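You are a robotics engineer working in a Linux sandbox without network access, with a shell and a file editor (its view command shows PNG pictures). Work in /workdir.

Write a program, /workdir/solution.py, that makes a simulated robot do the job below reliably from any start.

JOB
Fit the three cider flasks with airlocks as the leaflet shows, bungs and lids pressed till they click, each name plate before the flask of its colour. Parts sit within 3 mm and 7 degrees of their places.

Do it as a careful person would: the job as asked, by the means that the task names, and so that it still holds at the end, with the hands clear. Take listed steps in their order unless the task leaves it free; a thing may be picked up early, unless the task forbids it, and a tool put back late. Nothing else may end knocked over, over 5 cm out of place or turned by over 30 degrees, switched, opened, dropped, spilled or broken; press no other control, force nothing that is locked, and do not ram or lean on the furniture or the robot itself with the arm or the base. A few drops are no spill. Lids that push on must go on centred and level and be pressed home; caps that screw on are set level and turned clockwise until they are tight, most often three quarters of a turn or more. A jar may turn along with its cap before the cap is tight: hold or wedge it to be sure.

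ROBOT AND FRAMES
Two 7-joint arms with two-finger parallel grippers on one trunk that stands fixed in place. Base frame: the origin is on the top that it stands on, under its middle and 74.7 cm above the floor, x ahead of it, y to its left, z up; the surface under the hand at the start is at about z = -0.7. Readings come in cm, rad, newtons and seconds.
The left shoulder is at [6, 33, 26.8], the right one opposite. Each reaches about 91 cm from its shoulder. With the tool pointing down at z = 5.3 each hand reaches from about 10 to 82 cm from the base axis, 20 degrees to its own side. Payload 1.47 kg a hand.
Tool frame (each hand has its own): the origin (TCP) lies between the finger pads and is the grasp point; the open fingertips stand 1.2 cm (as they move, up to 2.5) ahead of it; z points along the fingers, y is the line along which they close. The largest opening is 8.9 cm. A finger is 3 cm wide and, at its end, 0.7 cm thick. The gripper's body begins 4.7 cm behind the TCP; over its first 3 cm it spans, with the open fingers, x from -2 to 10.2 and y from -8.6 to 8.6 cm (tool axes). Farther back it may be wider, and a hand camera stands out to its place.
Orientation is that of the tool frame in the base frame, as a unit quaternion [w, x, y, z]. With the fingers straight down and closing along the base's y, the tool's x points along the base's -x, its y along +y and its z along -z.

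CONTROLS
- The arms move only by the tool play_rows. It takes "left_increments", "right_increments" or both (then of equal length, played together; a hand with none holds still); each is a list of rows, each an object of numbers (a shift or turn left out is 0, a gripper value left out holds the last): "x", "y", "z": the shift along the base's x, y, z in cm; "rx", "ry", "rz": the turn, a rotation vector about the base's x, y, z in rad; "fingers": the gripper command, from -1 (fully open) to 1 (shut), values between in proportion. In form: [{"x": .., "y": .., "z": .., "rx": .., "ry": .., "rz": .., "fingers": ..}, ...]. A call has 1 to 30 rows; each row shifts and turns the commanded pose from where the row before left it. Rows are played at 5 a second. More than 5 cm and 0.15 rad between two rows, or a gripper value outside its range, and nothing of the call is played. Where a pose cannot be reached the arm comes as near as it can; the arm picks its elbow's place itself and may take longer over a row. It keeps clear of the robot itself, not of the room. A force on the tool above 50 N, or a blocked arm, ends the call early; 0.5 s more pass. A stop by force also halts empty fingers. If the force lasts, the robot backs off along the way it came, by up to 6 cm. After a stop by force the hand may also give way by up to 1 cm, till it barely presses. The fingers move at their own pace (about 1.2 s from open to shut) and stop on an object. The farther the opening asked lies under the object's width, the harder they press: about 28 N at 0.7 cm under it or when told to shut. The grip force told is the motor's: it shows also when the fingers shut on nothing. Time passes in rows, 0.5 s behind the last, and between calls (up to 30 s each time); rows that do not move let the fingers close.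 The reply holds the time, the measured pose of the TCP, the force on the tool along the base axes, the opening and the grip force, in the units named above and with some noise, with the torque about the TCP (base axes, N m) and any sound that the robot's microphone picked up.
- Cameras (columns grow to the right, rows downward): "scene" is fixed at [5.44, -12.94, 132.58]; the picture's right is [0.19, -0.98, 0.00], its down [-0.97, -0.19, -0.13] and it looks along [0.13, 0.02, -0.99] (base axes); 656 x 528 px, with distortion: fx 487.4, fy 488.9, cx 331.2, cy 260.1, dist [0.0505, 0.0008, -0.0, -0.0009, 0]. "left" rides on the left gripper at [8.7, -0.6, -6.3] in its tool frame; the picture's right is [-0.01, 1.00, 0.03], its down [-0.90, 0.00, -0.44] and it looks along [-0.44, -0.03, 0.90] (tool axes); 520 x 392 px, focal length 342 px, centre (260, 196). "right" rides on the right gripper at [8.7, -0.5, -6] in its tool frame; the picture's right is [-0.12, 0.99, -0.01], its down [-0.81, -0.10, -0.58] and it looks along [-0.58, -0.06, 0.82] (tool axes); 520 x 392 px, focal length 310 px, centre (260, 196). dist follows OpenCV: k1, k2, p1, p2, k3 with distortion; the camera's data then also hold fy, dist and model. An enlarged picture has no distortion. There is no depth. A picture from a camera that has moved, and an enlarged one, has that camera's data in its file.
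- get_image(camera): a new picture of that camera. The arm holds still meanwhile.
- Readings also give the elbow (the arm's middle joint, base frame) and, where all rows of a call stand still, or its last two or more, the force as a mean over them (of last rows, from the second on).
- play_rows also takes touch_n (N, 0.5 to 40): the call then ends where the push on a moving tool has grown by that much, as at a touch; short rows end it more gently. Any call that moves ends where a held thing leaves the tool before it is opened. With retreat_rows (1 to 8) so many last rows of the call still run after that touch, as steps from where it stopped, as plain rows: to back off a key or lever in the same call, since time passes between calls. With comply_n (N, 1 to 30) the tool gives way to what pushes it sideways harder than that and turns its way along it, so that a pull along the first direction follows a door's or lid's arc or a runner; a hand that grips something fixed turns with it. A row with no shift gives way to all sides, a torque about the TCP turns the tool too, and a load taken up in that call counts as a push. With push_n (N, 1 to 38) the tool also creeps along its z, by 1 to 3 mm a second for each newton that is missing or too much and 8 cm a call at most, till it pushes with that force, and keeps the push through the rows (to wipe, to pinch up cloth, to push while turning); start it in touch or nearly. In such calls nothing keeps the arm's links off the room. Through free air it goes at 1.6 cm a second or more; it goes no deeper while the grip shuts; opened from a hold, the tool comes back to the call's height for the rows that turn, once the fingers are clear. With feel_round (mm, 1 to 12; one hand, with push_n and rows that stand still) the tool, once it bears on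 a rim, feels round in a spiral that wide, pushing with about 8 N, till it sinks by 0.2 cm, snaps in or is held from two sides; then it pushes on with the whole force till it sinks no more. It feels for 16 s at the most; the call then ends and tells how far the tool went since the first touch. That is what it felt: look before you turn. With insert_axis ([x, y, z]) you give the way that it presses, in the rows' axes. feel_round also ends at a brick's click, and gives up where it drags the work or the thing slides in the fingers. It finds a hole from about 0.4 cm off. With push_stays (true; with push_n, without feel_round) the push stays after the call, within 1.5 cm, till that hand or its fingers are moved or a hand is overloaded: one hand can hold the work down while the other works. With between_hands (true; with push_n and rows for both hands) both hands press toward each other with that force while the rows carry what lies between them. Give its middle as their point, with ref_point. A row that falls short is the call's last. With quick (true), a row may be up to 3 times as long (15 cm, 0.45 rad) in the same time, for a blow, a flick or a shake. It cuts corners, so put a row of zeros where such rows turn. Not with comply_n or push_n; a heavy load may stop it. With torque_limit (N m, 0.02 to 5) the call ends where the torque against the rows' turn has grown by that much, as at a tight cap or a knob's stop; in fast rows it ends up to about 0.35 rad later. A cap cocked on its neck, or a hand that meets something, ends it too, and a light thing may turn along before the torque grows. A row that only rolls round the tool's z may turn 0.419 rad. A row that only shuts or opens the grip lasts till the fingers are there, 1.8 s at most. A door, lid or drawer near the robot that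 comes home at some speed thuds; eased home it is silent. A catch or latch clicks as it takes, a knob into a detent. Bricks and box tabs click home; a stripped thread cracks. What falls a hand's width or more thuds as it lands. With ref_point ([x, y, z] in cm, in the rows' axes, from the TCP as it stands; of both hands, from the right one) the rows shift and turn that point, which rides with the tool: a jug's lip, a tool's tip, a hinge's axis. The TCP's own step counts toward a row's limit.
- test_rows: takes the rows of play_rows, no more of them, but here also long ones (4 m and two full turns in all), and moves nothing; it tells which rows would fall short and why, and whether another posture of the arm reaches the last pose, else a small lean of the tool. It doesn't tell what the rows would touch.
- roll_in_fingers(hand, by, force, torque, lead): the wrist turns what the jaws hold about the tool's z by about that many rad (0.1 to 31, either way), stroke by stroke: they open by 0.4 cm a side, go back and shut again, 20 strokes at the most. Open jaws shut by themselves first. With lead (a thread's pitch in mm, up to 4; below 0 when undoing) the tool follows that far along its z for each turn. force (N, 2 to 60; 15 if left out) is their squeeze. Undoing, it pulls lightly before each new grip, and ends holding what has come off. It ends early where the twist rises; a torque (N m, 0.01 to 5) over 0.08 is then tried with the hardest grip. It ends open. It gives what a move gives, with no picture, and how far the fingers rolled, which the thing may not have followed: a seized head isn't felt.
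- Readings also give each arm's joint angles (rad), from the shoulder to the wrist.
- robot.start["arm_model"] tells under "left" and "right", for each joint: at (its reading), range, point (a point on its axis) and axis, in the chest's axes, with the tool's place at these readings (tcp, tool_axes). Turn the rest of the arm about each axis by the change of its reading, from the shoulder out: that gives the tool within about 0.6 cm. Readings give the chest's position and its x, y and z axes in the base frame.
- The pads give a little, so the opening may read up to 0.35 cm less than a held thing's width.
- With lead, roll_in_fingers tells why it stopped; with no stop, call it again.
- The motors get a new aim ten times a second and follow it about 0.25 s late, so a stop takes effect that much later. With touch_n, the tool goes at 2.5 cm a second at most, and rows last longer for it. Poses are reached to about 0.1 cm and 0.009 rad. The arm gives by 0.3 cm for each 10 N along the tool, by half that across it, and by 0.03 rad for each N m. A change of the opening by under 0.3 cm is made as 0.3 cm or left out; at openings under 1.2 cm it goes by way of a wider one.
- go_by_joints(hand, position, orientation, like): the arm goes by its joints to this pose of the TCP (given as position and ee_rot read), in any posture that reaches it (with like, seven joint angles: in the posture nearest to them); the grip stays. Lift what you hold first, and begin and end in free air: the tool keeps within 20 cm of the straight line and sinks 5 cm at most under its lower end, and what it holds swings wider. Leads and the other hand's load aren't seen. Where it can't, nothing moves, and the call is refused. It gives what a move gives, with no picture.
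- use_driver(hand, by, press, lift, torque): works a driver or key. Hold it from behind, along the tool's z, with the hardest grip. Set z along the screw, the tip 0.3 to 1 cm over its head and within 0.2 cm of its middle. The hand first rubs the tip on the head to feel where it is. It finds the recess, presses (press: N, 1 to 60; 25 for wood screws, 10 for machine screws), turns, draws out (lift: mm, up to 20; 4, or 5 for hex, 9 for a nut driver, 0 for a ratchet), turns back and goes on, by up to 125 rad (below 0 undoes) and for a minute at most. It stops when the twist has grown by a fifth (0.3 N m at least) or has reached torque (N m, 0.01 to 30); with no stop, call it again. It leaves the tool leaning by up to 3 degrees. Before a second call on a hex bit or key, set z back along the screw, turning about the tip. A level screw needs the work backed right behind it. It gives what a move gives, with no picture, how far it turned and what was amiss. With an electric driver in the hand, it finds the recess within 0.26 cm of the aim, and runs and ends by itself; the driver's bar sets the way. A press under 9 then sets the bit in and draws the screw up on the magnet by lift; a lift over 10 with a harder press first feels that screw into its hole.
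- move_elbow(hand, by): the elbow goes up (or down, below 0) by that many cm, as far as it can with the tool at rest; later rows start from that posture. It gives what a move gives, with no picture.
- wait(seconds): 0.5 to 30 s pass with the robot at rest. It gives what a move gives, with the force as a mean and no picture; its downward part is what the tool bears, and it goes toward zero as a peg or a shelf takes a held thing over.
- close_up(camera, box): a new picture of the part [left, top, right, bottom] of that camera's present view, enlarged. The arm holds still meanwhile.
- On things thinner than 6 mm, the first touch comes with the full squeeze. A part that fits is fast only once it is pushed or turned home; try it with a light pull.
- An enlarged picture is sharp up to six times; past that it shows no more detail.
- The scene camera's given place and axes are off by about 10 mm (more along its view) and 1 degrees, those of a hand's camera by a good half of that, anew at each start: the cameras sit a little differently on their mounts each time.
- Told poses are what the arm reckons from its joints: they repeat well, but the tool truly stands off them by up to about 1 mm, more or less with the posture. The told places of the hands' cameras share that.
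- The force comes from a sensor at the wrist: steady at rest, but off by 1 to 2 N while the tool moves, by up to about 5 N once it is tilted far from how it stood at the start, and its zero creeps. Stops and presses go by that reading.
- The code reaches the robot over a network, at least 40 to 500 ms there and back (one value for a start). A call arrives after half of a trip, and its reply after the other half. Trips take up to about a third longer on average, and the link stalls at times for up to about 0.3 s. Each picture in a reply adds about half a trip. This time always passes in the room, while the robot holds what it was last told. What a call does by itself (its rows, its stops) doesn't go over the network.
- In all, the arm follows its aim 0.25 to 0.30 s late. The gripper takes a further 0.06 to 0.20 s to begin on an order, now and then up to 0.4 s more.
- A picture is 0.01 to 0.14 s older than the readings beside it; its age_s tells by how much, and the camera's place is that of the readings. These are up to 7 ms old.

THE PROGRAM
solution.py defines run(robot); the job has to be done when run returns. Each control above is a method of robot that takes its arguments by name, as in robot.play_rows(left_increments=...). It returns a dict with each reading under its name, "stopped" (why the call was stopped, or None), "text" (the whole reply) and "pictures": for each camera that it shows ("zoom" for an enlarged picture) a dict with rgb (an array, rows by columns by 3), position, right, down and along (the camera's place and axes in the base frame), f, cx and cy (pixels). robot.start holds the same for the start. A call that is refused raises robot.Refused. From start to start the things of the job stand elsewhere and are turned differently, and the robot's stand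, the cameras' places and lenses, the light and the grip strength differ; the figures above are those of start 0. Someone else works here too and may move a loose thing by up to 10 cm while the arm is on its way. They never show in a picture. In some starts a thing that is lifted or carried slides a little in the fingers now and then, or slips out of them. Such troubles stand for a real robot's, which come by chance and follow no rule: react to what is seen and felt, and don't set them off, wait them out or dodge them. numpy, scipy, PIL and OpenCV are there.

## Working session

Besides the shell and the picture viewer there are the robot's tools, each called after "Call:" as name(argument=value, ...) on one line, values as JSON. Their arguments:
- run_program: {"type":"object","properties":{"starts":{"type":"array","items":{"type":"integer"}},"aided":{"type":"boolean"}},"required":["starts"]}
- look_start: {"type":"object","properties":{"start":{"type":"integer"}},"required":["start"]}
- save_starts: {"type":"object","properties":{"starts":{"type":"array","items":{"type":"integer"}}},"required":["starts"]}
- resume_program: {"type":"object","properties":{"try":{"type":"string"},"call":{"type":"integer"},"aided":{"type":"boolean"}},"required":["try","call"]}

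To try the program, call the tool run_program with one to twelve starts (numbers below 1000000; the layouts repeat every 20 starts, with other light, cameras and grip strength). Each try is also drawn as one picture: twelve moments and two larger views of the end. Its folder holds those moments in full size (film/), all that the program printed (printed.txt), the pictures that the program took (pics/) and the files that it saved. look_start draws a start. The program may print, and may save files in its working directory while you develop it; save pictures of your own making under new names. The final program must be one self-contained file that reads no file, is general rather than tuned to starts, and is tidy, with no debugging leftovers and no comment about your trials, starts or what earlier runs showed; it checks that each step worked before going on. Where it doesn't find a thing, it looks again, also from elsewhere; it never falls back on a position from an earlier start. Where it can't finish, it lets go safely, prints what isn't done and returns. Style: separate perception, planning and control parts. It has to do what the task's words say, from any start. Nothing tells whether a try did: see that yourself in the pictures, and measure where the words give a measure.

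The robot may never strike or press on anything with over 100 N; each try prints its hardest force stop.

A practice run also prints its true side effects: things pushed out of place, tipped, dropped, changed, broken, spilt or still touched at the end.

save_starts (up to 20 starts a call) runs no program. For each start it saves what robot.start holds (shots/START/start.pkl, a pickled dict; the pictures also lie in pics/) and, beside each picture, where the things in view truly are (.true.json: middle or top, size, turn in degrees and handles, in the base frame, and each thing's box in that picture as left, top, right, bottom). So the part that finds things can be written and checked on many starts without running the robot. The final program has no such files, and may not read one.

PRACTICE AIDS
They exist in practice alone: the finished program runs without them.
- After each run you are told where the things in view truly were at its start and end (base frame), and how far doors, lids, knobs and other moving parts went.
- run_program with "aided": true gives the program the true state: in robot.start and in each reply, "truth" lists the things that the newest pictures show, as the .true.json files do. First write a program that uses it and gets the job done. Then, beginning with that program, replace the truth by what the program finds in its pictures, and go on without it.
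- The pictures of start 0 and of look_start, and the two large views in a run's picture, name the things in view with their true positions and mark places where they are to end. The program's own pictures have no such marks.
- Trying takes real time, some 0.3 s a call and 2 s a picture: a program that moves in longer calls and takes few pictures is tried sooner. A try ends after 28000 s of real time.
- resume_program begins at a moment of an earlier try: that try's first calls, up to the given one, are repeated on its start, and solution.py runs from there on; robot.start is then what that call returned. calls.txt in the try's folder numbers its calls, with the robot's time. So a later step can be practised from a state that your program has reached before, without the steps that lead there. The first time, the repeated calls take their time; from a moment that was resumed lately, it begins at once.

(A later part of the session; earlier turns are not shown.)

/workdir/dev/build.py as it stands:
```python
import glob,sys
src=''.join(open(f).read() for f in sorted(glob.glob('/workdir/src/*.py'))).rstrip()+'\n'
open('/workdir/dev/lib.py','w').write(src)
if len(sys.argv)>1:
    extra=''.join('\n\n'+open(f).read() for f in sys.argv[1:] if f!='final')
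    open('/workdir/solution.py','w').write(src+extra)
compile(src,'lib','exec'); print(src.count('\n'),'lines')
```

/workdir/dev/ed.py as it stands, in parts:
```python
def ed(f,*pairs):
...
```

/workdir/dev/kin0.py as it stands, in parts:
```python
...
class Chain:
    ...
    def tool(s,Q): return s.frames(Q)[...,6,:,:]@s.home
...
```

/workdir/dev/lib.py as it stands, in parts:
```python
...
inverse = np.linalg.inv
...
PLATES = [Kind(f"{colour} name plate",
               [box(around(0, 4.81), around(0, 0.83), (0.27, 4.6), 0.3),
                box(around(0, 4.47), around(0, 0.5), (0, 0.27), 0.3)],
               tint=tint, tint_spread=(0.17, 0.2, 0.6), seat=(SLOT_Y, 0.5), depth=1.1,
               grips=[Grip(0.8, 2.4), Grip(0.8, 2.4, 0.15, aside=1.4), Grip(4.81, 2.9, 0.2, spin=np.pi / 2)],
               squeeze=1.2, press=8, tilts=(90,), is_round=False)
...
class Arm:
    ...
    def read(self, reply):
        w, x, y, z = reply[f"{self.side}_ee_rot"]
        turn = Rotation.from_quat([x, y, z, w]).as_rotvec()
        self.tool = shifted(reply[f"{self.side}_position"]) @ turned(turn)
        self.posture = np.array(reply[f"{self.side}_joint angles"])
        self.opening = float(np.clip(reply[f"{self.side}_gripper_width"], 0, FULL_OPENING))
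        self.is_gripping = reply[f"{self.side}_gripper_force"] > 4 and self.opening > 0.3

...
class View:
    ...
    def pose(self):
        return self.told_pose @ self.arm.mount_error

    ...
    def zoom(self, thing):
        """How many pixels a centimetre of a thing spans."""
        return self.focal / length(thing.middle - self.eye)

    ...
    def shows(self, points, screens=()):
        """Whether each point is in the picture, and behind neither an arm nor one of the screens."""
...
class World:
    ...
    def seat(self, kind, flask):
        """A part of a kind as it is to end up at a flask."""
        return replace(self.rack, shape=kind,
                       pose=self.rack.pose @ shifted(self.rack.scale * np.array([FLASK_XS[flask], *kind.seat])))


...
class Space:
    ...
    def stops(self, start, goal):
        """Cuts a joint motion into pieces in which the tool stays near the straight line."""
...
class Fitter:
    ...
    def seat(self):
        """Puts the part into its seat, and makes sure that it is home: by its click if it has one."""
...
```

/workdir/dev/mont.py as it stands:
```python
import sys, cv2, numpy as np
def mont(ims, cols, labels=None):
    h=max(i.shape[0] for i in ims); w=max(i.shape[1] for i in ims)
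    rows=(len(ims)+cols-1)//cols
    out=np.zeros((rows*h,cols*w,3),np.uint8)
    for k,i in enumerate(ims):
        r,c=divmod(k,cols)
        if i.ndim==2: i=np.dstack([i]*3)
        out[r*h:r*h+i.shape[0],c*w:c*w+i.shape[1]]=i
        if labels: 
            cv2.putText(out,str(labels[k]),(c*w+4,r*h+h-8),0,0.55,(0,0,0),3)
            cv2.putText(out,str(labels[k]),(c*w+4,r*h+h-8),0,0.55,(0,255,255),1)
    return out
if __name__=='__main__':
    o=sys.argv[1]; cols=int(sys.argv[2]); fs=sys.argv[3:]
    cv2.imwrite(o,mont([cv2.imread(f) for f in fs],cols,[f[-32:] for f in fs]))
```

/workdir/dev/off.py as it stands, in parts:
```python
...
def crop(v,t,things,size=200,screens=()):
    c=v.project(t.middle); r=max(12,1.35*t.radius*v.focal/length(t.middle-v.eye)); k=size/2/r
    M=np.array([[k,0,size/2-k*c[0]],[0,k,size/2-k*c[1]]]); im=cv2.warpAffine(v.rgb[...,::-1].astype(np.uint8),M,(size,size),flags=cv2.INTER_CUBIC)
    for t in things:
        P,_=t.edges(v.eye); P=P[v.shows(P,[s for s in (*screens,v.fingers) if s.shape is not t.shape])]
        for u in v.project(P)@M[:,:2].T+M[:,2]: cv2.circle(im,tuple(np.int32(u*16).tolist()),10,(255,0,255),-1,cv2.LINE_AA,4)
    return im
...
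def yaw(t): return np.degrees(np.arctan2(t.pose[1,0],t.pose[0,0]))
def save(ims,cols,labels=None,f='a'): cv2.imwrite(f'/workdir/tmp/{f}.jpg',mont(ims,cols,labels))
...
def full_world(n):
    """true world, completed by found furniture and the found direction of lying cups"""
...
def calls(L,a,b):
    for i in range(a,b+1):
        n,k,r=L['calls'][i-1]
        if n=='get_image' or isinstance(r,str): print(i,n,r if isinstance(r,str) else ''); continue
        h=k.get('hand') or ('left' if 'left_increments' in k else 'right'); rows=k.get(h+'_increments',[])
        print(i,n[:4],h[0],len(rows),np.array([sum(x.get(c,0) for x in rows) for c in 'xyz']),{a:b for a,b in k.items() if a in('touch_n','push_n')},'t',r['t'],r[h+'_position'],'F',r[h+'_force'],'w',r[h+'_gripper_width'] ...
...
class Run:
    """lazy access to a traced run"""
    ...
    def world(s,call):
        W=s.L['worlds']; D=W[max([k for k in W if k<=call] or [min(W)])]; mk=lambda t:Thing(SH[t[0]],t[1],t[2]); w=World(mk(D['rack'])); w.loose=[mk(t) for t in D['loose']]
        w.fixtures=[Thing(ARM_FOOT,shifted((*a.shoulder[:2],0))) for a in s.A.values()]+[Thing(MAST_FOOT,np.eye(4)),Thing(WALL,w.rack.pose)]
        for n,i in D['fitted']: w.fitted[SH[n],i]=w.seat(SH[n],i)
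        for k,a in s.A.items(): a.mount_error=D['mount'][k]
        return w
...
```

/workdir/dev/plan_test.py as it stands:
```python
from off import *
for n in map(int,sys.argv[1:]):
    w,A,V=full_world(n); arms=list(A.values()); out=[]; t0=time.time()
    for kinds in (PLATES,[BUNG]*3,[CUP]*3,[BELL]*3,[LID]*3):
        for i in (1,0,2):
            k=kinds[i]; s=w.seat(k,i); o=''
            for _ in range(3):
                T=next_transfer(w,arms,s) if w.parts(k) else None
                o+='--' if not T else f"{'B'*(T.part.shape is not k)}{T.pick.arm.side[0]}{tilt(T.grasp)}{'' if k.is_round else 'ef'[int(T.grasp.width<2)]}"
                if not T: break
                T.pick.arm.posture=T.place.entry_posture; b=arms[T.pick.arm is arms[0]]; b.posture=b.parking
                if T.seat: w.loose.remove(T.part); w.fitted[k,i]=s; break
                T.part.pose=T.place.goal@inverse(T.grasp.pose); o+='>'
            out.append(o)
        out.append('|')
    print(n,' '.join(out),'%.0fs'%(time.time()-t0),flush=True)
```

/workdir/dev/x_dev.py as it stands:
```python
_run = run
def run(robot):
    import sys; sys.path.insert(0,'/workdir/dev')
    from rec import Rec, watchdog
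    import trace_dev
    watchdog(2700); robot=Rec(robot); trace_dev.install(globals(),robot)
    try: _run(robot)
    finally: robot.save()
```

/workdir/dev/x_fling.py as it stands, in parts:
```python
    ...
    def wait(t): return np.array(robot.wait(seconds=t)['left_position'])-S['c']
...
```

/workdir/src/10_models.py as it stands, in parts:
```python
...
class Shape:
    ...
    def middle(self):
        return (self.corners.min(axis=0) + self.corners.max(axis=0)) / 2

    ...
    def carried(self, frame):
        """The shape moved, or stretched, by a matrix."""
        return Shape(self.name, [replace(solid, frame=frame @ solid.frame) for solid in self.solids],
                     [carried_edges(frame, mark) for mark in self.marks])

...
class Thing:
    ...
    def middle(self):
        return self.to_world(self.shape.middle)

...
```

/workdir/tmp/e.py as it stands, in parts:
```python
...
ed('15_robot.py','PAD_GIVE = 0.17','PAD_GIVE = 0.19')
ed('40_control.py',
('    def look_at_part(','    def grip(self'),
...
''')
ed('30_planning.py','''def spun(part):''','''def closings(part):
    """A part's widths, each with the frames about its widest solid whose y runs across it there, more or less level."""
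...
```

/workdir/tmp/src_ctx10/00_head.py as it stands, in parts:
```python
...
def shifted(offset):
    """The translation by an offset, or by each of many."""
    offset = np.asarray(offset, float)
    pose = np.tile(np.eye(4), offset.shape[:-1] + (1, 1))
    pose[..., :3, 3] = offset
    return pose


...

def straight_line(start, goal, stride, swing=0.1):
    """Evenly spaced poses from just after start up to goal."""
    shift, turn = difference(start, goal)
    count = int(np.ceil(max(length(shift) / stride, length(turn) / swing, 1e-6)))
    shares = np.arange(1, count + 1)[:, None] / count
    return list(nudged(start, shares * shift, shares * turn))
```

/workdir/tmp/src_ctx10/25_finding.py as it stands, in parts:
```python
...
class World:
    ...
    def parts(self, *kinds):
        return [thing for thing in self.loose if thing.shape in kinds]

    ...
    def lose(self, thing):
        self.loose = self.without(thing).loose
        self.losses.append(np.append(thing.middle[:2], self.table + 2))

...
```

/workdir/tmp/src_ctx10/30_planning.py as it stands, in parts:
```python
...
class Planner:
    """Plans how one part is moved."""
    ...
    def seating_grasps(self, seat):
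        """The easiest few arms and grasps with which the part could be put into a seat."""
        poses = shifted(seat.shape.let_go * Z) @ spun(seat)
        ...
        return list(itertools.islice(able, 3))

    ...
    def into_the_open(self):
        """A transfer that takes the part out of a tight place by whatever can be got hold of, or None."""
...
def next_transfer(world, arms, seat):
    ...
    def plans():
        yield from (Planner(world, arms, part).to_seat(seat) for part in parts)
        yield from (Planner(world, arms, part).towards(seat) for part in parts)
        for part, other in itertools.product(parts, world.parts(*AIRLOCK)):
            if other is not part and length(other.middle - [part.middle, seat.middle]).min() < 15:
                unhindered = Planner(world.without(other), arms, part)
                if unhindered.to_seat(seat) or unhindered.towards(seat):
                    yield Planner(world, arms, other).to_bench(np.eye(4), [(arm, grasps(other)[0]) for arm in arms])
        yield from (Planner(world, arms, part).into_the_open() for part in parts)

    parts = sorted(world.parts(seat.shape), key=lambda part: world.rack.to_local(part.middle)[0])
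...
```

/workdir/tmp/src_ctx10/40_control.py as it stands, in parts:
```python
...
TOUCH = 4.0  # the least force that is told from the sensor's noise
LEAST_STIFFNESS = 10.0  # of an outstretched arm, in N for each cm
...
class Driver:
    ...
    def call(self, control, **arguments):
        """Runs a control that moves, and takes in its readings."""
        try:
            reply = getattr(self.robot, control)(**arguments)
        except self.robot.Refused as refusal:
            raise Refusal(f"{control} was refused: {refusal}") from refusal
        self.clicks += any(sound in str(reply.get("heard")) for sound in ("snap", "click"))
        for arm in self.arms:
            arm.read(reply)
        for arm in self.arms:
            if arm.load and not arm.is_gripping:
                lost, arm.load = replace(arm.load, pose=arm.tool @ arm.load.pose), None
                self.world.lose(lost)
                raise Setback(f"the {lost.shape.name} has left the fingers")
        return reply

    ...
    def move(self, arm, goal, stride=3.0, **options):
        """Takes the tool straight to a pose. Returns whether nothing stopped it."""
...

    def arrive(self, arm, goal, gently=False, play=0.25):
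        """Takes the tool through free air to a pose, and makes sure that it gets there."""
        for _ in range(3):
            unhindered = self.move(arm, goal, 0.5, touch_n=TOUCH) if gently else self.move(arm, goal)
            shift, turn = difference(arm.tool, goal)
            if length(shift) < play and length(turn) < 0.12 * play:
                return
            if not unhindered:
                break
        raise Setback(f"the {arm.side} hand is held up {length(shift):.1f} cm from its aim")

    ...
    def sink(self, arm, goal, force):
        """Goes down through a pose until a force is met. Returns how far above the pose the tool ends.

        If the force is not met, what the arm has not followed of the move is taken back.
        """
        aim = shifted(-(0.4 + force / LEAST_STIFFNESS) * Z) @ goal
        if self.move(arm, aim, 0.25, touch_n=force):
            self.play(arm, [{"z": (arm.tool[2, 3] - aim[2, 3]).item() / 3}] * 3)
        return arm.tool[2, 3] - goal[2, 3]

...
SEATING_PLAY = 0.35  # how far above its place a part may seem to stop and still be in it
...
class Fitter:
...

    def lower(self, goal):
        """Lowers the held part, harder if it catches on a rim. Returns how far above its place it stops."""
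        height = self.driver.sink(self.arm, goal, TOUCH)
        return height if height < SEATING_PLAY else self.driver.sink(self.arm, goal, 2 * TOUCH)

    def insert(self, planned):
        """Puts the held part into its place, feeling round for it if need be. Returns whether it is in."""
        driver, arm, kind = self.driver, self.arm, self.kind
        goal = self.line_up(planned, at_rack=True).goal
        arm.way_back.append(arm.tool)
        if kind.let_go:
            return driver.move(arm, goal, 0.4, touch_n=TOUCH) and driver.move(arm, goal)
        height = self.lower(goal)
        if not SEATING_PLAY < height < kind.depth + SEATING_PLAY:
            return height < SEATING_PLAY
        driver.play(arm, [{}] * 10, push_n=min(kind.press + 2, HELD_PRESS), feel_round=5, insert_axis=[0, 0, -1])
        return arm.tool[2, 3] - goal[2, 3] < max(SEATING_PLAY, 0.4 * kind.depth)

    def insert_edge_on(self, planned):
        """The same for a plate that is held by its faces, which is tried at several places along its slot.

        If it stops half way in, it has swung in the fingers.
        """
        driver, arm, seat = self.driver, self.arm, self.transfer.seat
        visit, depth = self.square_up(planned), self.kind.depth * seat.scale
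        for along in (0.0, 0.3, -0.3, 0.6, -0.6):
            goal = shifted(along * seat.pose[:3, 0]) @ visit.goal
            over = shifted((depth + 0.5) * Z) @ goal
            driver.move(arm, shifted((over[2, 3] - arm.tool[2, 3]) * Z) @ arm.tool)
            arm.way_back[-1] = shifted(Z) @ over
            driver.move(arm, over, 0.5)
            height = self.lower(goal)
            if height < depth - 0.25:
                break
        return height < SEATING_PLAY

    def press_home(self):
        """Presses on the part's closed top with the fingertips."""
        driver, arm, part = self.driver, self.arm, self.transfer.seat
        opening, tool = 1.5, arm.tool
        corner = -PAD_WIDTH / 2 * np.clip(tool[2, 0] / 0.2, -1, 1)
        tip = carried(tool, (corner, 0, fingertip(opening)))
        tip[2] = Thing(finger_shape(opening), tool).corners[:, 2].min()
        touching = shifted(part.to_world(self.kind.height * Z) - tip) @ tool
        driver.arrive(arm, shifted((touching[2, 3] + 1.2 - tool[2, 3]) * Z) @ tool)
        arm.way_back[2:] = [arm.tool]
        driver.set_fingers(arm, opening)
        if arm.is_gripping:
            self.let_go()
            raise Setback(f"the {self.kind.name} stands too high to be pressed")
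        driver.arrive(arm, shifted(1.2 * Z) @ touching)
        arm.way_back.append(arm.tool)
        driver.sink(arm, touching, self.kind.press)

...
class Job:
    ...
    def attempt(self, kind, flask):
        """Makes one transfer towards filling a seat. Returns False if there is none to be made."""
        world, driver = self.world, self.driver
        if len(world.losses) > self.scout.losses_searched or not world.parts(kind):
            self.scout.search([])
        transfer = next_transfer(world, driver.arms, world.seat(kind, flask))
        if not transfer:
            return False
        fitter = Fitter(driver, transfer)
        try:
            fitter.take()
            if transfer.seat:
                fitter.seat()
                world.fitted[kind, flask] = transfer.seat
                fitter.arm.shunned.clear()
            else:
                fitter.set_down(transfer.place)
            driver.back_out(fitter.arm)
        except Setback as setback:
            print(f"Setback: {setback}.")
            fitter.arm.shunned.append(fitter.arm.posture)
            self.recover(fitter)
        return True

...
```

```bash
cd /workdir/dev; python - <<'E'
from off import *
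for d in sorted(glob.glob('/workdir/runs/02[2-8]_*')):
    R=Run(d.split('/')[-1]); L=R.txt.splitlines()
    for i,l in enumerate(L):
        if 'has left' in l:
            c=[int(m[1]) for x in L[:i] if (m:=re.match(r' *(\d+) +\d+ ',x))][-1]
            C=R.L['calls']
            for j in range(c,c+14):
                n,k,r=C[j]
                if n=='get_image' or isinstance(r,str): continue
                h=k.get('hand') or ('left' if 'left_increments' in k else 'right')
                if r[h+'_gripper_force']<=4 or r[h+'_gripper_width']<=.3: print(d[-8:],l); calls(R.L,j,j+2); break
E
```

```text
start102 Setback: the green name plate has left the fingers.
121 play r 3 [1.68 4.3  6.06] {} t 257.1 [34.44, -61.75, 13.33] F [0.5, -0.3, 0.5] w 0.79 27.8  
122 play r 8 [ 0.1  -0.01 23.46] {} t 259.6 [34.47, -61.86, 36.73] F [0.2, -0.2, 0.5] w 0.0 23.0 stopped in row 8 (right hand): the held thing left the tool; the commanded pose is now the thud
123 play r 1 [0.07 0.1  0.06] {} t 260.7 [34.57, -61.74, 36.8] F [0.4, -0.4, 1.0] w 0.0 22.9  
start106 Setback: the cup has left the fingers.
262 play l 8 [-0.03 -0.06 23.72] {} t 524.8 [16.91, -11.99, 38.64] F [1.3, -1.4, -0.1] w 3.84 16.4  
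263 go_b l 0 [0 0 0] {} t 526.7 [27.83, -24.74, 42.88] F [3.1, -1.7, -4.5] w 3.12 0.1 stopped (left hand): the held thing left the tool; the commanded pose is now the measured  thud
264 go_b l 0 [0 0 0] {} t 529.5 [57.14, 38.4, 52.98] F [0.2, 0.1, 0.9] w 3.12 0.0  
start108 Setback: the green name plate has left the fingers.
93 play r 2 [0 0 0] {} t 240.1 [38.95, -26.21, 5.79] F [-0.1, -0.1, 0.7] w 4.6 27.7  
94 play r 1 [ 0.01 -0.01  1.85] {} t 241.4 [39.04, -26.26, 7.67] F [-0.1, -0.2, 0.2] w 4.6 2.8  
95 play r 1 [-0.08  0.04 -0.03] {} t 242.8 [38.9, -26.23, 7.65] F [0.0, 0.0, -0.1] w 4.6 27.8  
start109 Setback: the yellow name plate has left the fingers.
49 play r 2 [0 0 0] {} t 136.1 [61.33, -51.7, 6.03] F [-0.3, 0.0, 0.3] w 5.21 28.0  
50 play r 1 [-0.06 -0.1   1.92] {} t 136.9 [61.26, -51.79, 7.9] F [-0.2, 0.1, -0.2] w 5.21 2.1  
51 play r 1 [ 0.01 -0.01  0.05] {} t 137.9 [61.3, -51.8, 7.96] F [-0.3, 0.2, -0.3] w 5.21 28.2  
start113 Setback: the yellow name plate has left the fingers.
47 play r 3 [0.05 0.05 7.53] {} t 113.1 [34.7, -26.01, 15.2] F [-0.1, 0.2, 0.2] w 5.04 27.9  
48 play r 8 [-0.05  0.   21.78] {} t 115.1 [34.6, -26.0, 36.83] F [-0.7, -0.4, -0.1] w 3.89 0.0 stopped in row 8 (right hand): the held thing left the tool; the commanded pose is now the thud
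49 play r 1 [ 0.05 -0.01  0.15] {} t 115.9 [34.65, -25.99, 36.97] F [-0.2, 0.2, 0.0] w 3.89 0.1  
start113 Setback: the lid has left the fingers.
405 play l 3 [-0.06  0.14  8.58] {} t 638.3 [40.16, 59.15, 12.86] F [0.1, 0.6, -0.2] w 4.68 28.4  
406 play l 8 [ 0.1  -0.35 22.68] {} t 640.6 [40.2, 58.83, 35.53] F [0.3, 0.3, -0.1] w 2.95 0.0 stopped in row 8 (left hand): the held thing left the tool; the commanded pose is now the  thud
407 play l 1 [ 0.06 -0.03  0.01] {} t 641.4 [40.23, 58.82, 35.54] F [0.4, 0.4, 0.0] w 2.95 0.0  
```

```bash
cd /workdir/dev; python - <<'E'
from ed import ed
ed('40_control.py',
'''        for arm in self.arms:
            if arm.load and not arm.is_gripping:
                lost''','''        for arm in self.arms:
            if arm.load and not arm.is_gripping:  # the grip also slackens for a moment when a part slides
                arm.read(self.robot.wait(seconds=1.0))
            if arm.load and not arm.is_gripping:
                lost''',
'''        """Goes down through a pose until a force is met. Returns how far above the pose the tool ends.
''','''        """Goes straight down past the level of a pose until a force is met. Returns how far above it the tool ends.
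''',
"aim = shifted(-(0.4 + force / LEAST_STIFFNESS) * Z) @ goal","aim = at_level(arm.tool, goal[2, 3] - 0.4 - force / LEAST_STIFFNESS)",
("    def lower(self","    def insert(self"),'''    def lower(self, goal):
        """Lowers the held part, harder if it catches on a rim. Returns how far above its place it stops."""
        driver, arm = self.driver, self.arm
        driver.ease(arm, shifted((self.kind.depth + 0.4) * Z) @ goal)
        height = driver.sink(arm, goal, TOUCH)
        return height if height < SEATING_PLAY else driver.sink(arm, goal, 2 * TOUCH)

''',
"return driver.move(arm, goal, 0.4, touch_n=TOUCH) and driver.move(arm, goal)","return driver.ease(arm, goal)",
"    def arrive(self",'''    def ease(self, arm, goal):
        """The same slowly and as exactly as it goes, with a second move that makes up for the first one's error."""
        return all(self.move(arm, goal, 0.4, touch_n=TOUCH) for _ in range(2))

    def arrive(self''',
"driver.move(arm, shifted((over[2, 3] - arm.tool[2, 3]) * Z) @ arm.tool)","driver.move(arm, at_level(arm.tool, over[2, 3]))",
"over = shifted((depth + 0.5) * Z) @ goal","over = shifted((depth + 0.7) * Z) @ goal",
"driver.arrive(arm, shifted((touching[2, 3] + 1.2 - tool[2, 3]) * Z) @ tool)","driver.arrive(arm, at_level(tool, touching[2, 3] + 1.2))",
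'''        if not transfer:
            return False
''','''        if not transfer:
            for part in world.parts(kind):  # they may have been mistaken, and are looked for anew
                world.lose(part)
            return False
''')
ed('00_head.py',"def straight_line",'''def at_level(pose, level):
    """A pose raised or lowered to a height."""
    return shifted((level - pose[2, 3]) * Z) @ pose


def straight_line''')
E
cat ../src/25_finding.py | head -90; cat mock.py dry.py
```

```text
# ======================================================================================
# Perception: finding the things on the table
# ======================================================================================

MAP_CORNER = np.array([-40.0, -120.0, 0.0])
MAP_SIZE = np.array([170, 240])


@dataclass
class World:
    """What is known of the bench and the things on it."""

    rack: Thing = None
    fixtures: list = field(default_factory=list)
    loose: list = field(default_factory=list)
    fitted: dict = field(default_factory=dict)  # by kind and flask
    losses: list = field(default_factory=list)  # places where something has gone missing

    @property
    def table(self):
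        return self.rack.pose[2, 3] if self.rack else -0.5

    def over_bench(self, points):
        """Whether each point is over the bench and clear of its borders."""
        return np.all(np.abs(carried(inverse(self.rack.pose), points) - BENCH.middle)[..., :2] < BENCH.solids[0].half[:2] - 3, axis=-1)

    def bench_grid(self, pitch):
        """Points on the bench, clear of its borders."""
        (left, front, _), (right, back, _) = BENCH.corners.min(axis=0) + 4, BENCH.corners.max(axis=0) - 4
        x, y = np.meshgrid(np.arange(left, right + 1, pitch), np.arange(front, back + 1, pitch))
        return carried(self.rack.pose, np.stack([x, y, 0 * x], axis=-1))

    def floor_at(self, spot):
        """The height of the bench at a spot, or that of the low thing which stands there."""
        heights = self.table + np.arange(0, 6, 0.1)
        column = spot * (1, 1, 0) + np.outer(heights + 0.05, Z)
        room = np.min([thing.distance(column) for thing in [self.rack, *self.parts(BLOCK, REST)]], axis=0)
        return heights[np.argmax(room > 0)]

    def things(self, but=()):
        known = [self.rack, *self.fixtures, *self.loose, *self.fitted.values()]
        return [thing for thing in known if thing and thing not in but]

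    def screens(self):
        """The things that can hide something on the bench."""
        return [thing for thing in self.things() if thing.shape is not WALL]

    def parts(self, *kinds):
        return [thing for thing in self.loose if thing.shape in kinds]

    def missing(self, shape):
        """How many things of a shape have yet to be found."""
        return (len(FLASK_XS) if shape in AIRLOCK else 1) - sum(thing.shape is shape for thing in self.things())

    def without(self, thing):
        return replace(self, loose=[other for other in self.loose if other is not thing])

    def admit(self, things):
        """Takes in things, in their order, as long as any of their shape are missing."""
        for thing in things:
            if self.missing(thing.shape) and thing not in self.loose:
                self.loose.append(thing)

    def lose(self, thing):
        self.loose = self.without(thing).loose
        self.losses.append(np.append(thing.middle[:2], self.table + 2))

    def has_loss_near(self, spot):
        return any(length(spot - loss) < 20 for loss in self.losses)

    def seat(self, kind, flask):
        """A part of a kind as it is to end up at a flask."""
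        return replace(self.rack, shape=kind,
                       pose=self.rack.pose @ shifted(self.rack.scale * np.array([FLASK_XS[flask], *kind.seat])))


def mean_of_views(layers, weights):
    """A weighted mean that fades where no view has any weight."""
    return sum(layer * weight for layer, weight in zip(layers, weights)) / (sum(weights) + np.float32(1))


def peaks_of(scores, count, apart):
    """Rows and columns of the highest cells that have no higher one near them."""
    tops = np.argwhere((scores >= cv2.dilate(scores, np.ones((apart, apart), np.uint8))) & (scores > 0))
    return tops[np.argsort(-scores[tuple(tops.T)])[:count]]


def edge_map(views, masks, height):
    """The edges that the views agree on at a height, as the cosine and sine of twice their direction."""
    frame, fine, layers, weights = shifted(MAP_CORNER + (-0.25, -0.25, height)), tuple(2 * MAP_SIZE), [], []
"""kinematic stand-in: pictures come from the nearest logged view"""
from off import *
class Mock:
    class Refused(Exception): pass
    def __init__(s,run):
        L=pickle.load(open(run+'/log.pkl','rb')); s.start=L['start']; s.L=L['log']; s.state={k:v for k,v in s.start.items() if k!='pictures'}; s.A={k:Arm(k,s.start) for k in('left','right')}; s.n=0
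    def put(s,h,q):
        T=s.A[h].tool_at(q); x,y,z,w=Rotation.from_matrix(T[:3,:3]).as_quat()
        s.state.update({h+'_position':T[:3,3],h+'_ee_rot':[w,x,y,z],h+'_joint angles':np.array(q),'stopped':None,'text':''}); s.A[h].read(s.state); s.n+=1; assert s.n<3000; return dict(s.state)
    def go_by_joints(s,hand,position,orientation,like): return s.put(hand,np.array(like))
    def get_image(s,camera):
        a=s.A[camera]; C=a.tool@a.mount
        return dict(pictures={camera:min((l['pic'] for l in s.L if l['cam']==camera),key=lambda p:length(p['position']-C[:3,3]))})
    def play_rows(s,**k):
        h='left' if 'left_increments' in k else 'right'; a=s.A[h]; T=a.tool; P=[]; assert 1<=len(k[h+'_increments'])<=30
        for r in k[h+'_increments']:
            sh=np.array([r.get(c,0) for c in 'xyz']); tu=np.array([r.get('r'+c,0) for c in 'xyz']); assert length(sh)<=5 and length(tu)<=.15
            T=nudged(T,sh,tu); P.append(T)
            if 'fingers' in r: s.state[h+'_gripper_width']=(1-r['fingers'])*4.44
        q=a.follow(a.posture,P); assert q is not None
        return s.put(h,q[-1])
"""logic test without pictures or physics"""
from mock import *
from rec import Rec, watchdog
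import trace_dev
n=int(sys.argv[1]); watchdog(400)
W,A,V=full_world(n); G=lib.__dict__; m=Mock(surveys()[n]); robot=Rec(m)
G['find_rack']=lambda *a:W.rack; G['calibrate']=lambda r,*a,**k:r; G['match_plates']=lambda *a:PLATES
def ts(w,v):
    if not w.loose and not w.fitted: w.loose+=W.loose
    return {}
G['take_stock']=ts; G['follow_up']=lambda *a:None; G['has_stayed']=lambda *a:True; G['find_held']=G['find_standing']=lambda p,*v:p; G['rack_offset']=lambda *a:np.eye(4); G['find_seated']=lambda s,*a:s
def sink(d,a,g,f): d.move(a,g); d.clicks+=f>35; return 0.0
Driver.sink=sink; sf=Driver.set_fingers
def fingers(d,a,o):
    grip=sys._getframe(2).f_code.co_name=='grip' and len(a.way_back)>1
    m.state[a.side+'_gripper_force']=20*grip; sf(d,a,o+(sys._getframe(2).f_locals['self'].kind.squeeze if grip else 0))
Driver.set_fingers=fingers
trace_dev.install(G,robot); t=time.time(); lib.run(robot); print(len(robot.calls),time.time()-t)
```

```bash
cd /workdir/dev; sed -i 's/^    def get_image(s,camera):/    def wait(s,seconds): return dict(s.state)\n    def get_image(s,camera):/' mock.py; python build.py; cat par.sh; (cd ../tmp; timeout 500 python ../dev/dry.py 0 | tail -4); time ./par.sh find_test.py
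```

```text
2437 lines
#!/bin/bash
# dev/par.sh script : runs the script on layouts 0-9 and 10-19 in parallel
export OMP_NUM_THREADS=1 OPENBLAS_NUM_THREADS=1
timeout 560 python "$@" 0 1 2 3 4 5 6 7 8 9 > /workdir/tmp/p1.txt 2>&1 &
timeout 560 python "$@" 10 11 12 13 14 15 16 17 18 19 > /workdir/tmp/p2.txt 2>&1; wait; cat /workdir/tmp/p1.txt /workdir/tmp/p2.txt
 446    0 sink 40 -> 0.00 side [-0.02  0.  ] clicks 6 
 446    0 press_home None clicks 6 
All three flasks are fitted.
451 15.174030065536499
0 44 | 50 | 50 | 54 54 47 | 72 65 54 X32 | 73 65 65 | 69 64 64 21s
1 54 | 51 X29 | 51 | 58 52 52 | 66 62 59 | 63 60 57 | 64 64 57 27s
2 47 | 55 | 42 | 56 55 51 | 66 66 61 | 63 63 59 | 58 54 53 34s
3 48 | 66 | 54 | 61 56 53 | 74 67 57 X34 X29 | 67 65 63 | 69 64 64 27s
4 49 | 56 | 44 | 59 57 55 | 72 72 60 | 67 65 61 | 63 60 56 32s
5 39 | 57 | 34(e0.8) | 54 52 49 | 70 69 56 | 60 54 53 | 60 58 54 25s
6 45 | 54 | 42 | 60 51 51 | 65 49 43 | 64 60 55 | 62 59 57 27s
7 56 | 59 X30 | 46 | 59 56 53 | 77 71 MISS3 | 66 65 63 | 64 60 60 24s
8 47 | 55 | 50 | 53 51 40 | 60 59 57 X28 | 61 57 49 | 59 55 52 30s
9 34 | 47 | 24(e0.7) | 60 60 54 | 74 63 43 | 61 60 57 | 60 59 58 26s
10 50 | 52 | 48 | 53 52 49 | 69 43 X27 MISS0 | 66 66 62 | 68 63 60 30s
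11 47 | 34 | 48 | 59 58 47 | 75 57 41 | 62 59 55 | 61 60 55 X31 33s
12 46 | 37 | 45 | 58 51 47 | 74 69 55 | 65 58 57 | 58 57 52 28s
13 43 | 48 | 42 | 57 53 53 | 63 60 57 | 65 59 59 | 61 59 54 X32 20s
14 52 X33 | 54(e0.7) | 51 | 61 58 48 | 62 53 43 | 61 59 57 | 67 57 52 32s
15 49 | 46 | 49 | 58 56 54 | 65 64 57 | 68 65 58 | 66 62 61 24s
16 43 | 55 | 42 | 57 51 25 | 68 57 52 | 65 61 34 | 63 61 60 X31 X28 X28 X28 35s
17 44 | 50 | 48 | 54 53 45 | 67 62 47 | 59 58 57 | 56 52 51 25s
18 43 | 44 | 43 | 55 52 52 | 57 56 53 | 64 56 55 | 63 55 51 34s
19 39 | 45 | 43 | 56 52 45 | 66 56 56 | 49 49 46 | 56 56 51 29s
real	4m50.105s
user	9m18.413s
sys	0m0.562s
```

```bash
cd /workdir/dev; time ./par.sh plan_test.py | cut -c1-220
```

```text
0 r0e r0e r0e | l0 l0 r0 | l-30 r0 r0 | r0 r0 r0 | r-15 r0 r0 | 13s
1 l23e l15e r0e | l-15 l15 r-15 | l-45 l-45 l0 | l0 l0 l-15 | l-15 l0 l0 | 11s
2 r38f r-45f r-45f | r15 r0 r15 | r15 l-75 r15 | r-15 r0 r-15 | l-15 r0 r-15 | 22s
3 r-38f r-45f r-45f | r-15 r0 r0 | l-45 r0 r0 | r15 r0 r0 | l-15 l0 r0 | 17s
4 r-38f r0e r-38f | r0 r0 r0 | r0 l0 r0 | r0 r0 r0 | r0 r15 r0 | 11s
5 r0f>l-45f>l-45f> r-38f r-60f | r-30 l0 r30 | r15 l0 r15 | r15 r15 r15 | r15 l0 r15 | 29s
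6 r0e r0e r0e | r0 r0 r0 | l0 l0 l-30 | r0 r0 r0 | r0 r0 r0 | 11s
7 r0e r0e r0e | r0 r0 r0 | l-60 r0 r0 | r0 r-15 r0 | r0 r0 r0 | 11s
8 r0e r0e r8e | l0 r0 r0 | l0 l0 r-15 | r-15 r0 r0 | r-15 r0 r0 | 10s
9 r0e r0e r0e | r0 r0 r0 | l-30 l0 r0 | r0 l0 r0 | r0 r0 r0 | 10s
10 r0e r-38f r8e | l0 l0 l15 | l-45 r0 r0 | l-15 r0 r-15 | r0 l0 l-15 | 23s
11 r0e l-38f r0e | l0 l15 l-30 | l0 l0 l0 | l-45 r-15 r-15 | r0 r0 l15 | 18s
12 r-38f r0e r-45f | l0 l0 r0 | r0 l0 r0 | r0 r0 r0 | r0 r0 r0 | 13s
13 r0e l-38f l0e | l0 l0 l0 | l0 l0 l0 | l0 l0 l0 | l0 l0 r0 | 10s
14 r0e r0e r0e | l-15 r0 r0 | r-15 r0 r0 | r0 r0 r0 | r0 r0 r0 | 9s
15 r-45f r-38f r-45f | l-15 l0 r0 | r0 r0 r0 | r0 r0 r0 | r-15 r-15 r0 | 18s
16 r0f>l30f>l45f> r-45f r-38f | r-30 r15 r15 | r15 l0 r15 | r15 l0 r15 | r15 r15 r15 | 36s
17 r-38f r0e r-45f | l0 l0 r0 | r0 l0 l15 | l0 r0 r0 | r0 r0 r15 | 12s
18 r0e r0e r0e | r0 r0 r0 | l0 l0 r0 | r0 r0 r0 | r-15 r0 r0 | 9s
19 r-38f r-38f r-45f | l15 l0 r0 | l-15 l-15 r15 | r-15 r0 r15 | r-15 r0 r0 | 20s
real	2m48.495s
user	5m5.096s
sys	0m6.748s
```

```bash
cd /workdir/dev; cat > t1.py <<'E'
from off import *
ims=[]
for n in (5,16):
    w,A,V=full_world(n); s=w.seat(PLATES[1],1); a=A['right']
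    print(n,'scale',w.rack.scale,'table',w.table,'arm axis in seat frame',carried(inverse(s.pose),a.shoulder*(1,1,0)),'yaw',yaw(s),'seat',s.middle, 'other', [carried(inverse(s.pose),w.seat(PLATES[0],i).middle) for i in (0,2)])
    s2=replace(s,scale=4)
    for v in sorted([v for v in V if v.shows(s.middle[None])[0]],key=lambda v:-v.zoom(s))[:3]: ims.append(crop(v,s2,[s],500))
save(ims,3)
E
python t1.py
```

```text
5 scale 1.0314972043401391 table -0.7175152074271783 arm axis in seat frame [ 3.22 -6.57  0.2 ] yaw -97.72015238879705 seat [ 12.97 -30.69   2.17] other [array([-12.89,   0.  ,   2.37]), array([12.89,  0.  ,  2.37])]
16 scale 0.9983022804096068 table -0.701705606720879 arm axis in seat frame [ 1.65 -5.01  0.2 ] yaw -100.92735967341427 seat [ 11.23 -32.33   2.09] other [array([-12.48,   0.  ,   2.3 ]), array([12.48,  0.  ,  2.3 ])]
```

View /workdir/tmp/a.jpg

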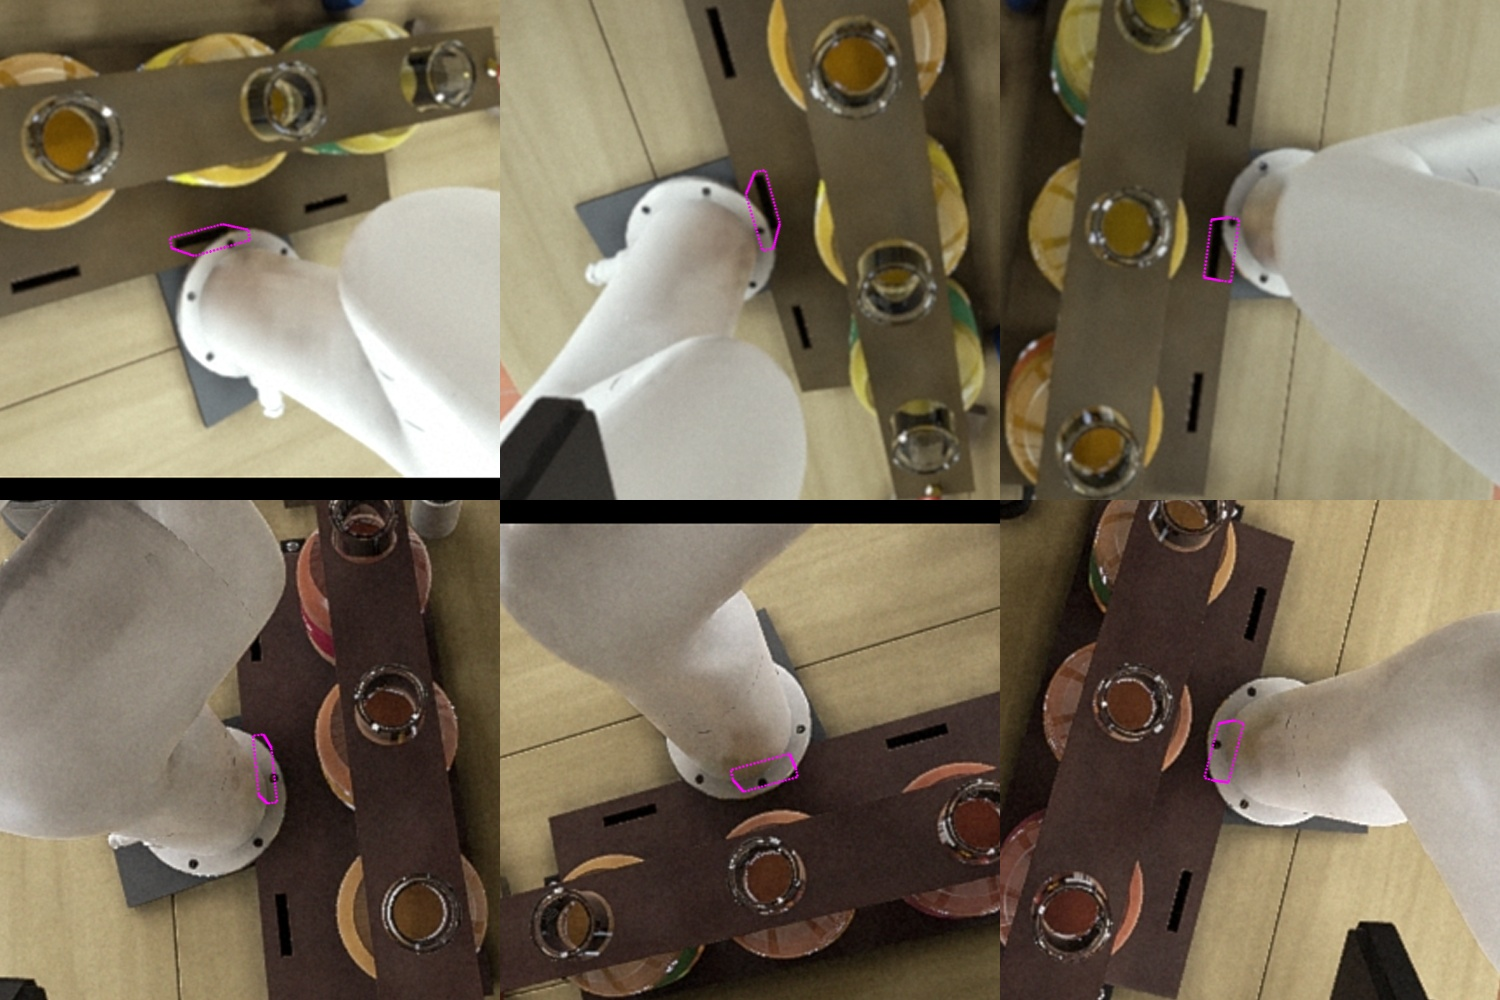

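```bash
cd /workdir/dev; python - <<'E'
from ed import ed
ed('30_planning.py','''        yield from (Planner(world, arms, part).into_the_open() for part in parts)
''','''        for planner in (Planner(world, arms, part) for part in parts):
            yield planner.seating_grasps(seat) and planner.into_the_open()
''')
E
cd ..; python dev/build.py dev/x_dev.py; cd dev; python plan_test.py 5
```

```text
2438 lines
5 -- r-38f r-60f | r-30 l0 r30 | r15 l0 r15 | r15 r15 r15 | r15 l0 r15 | 26s
```

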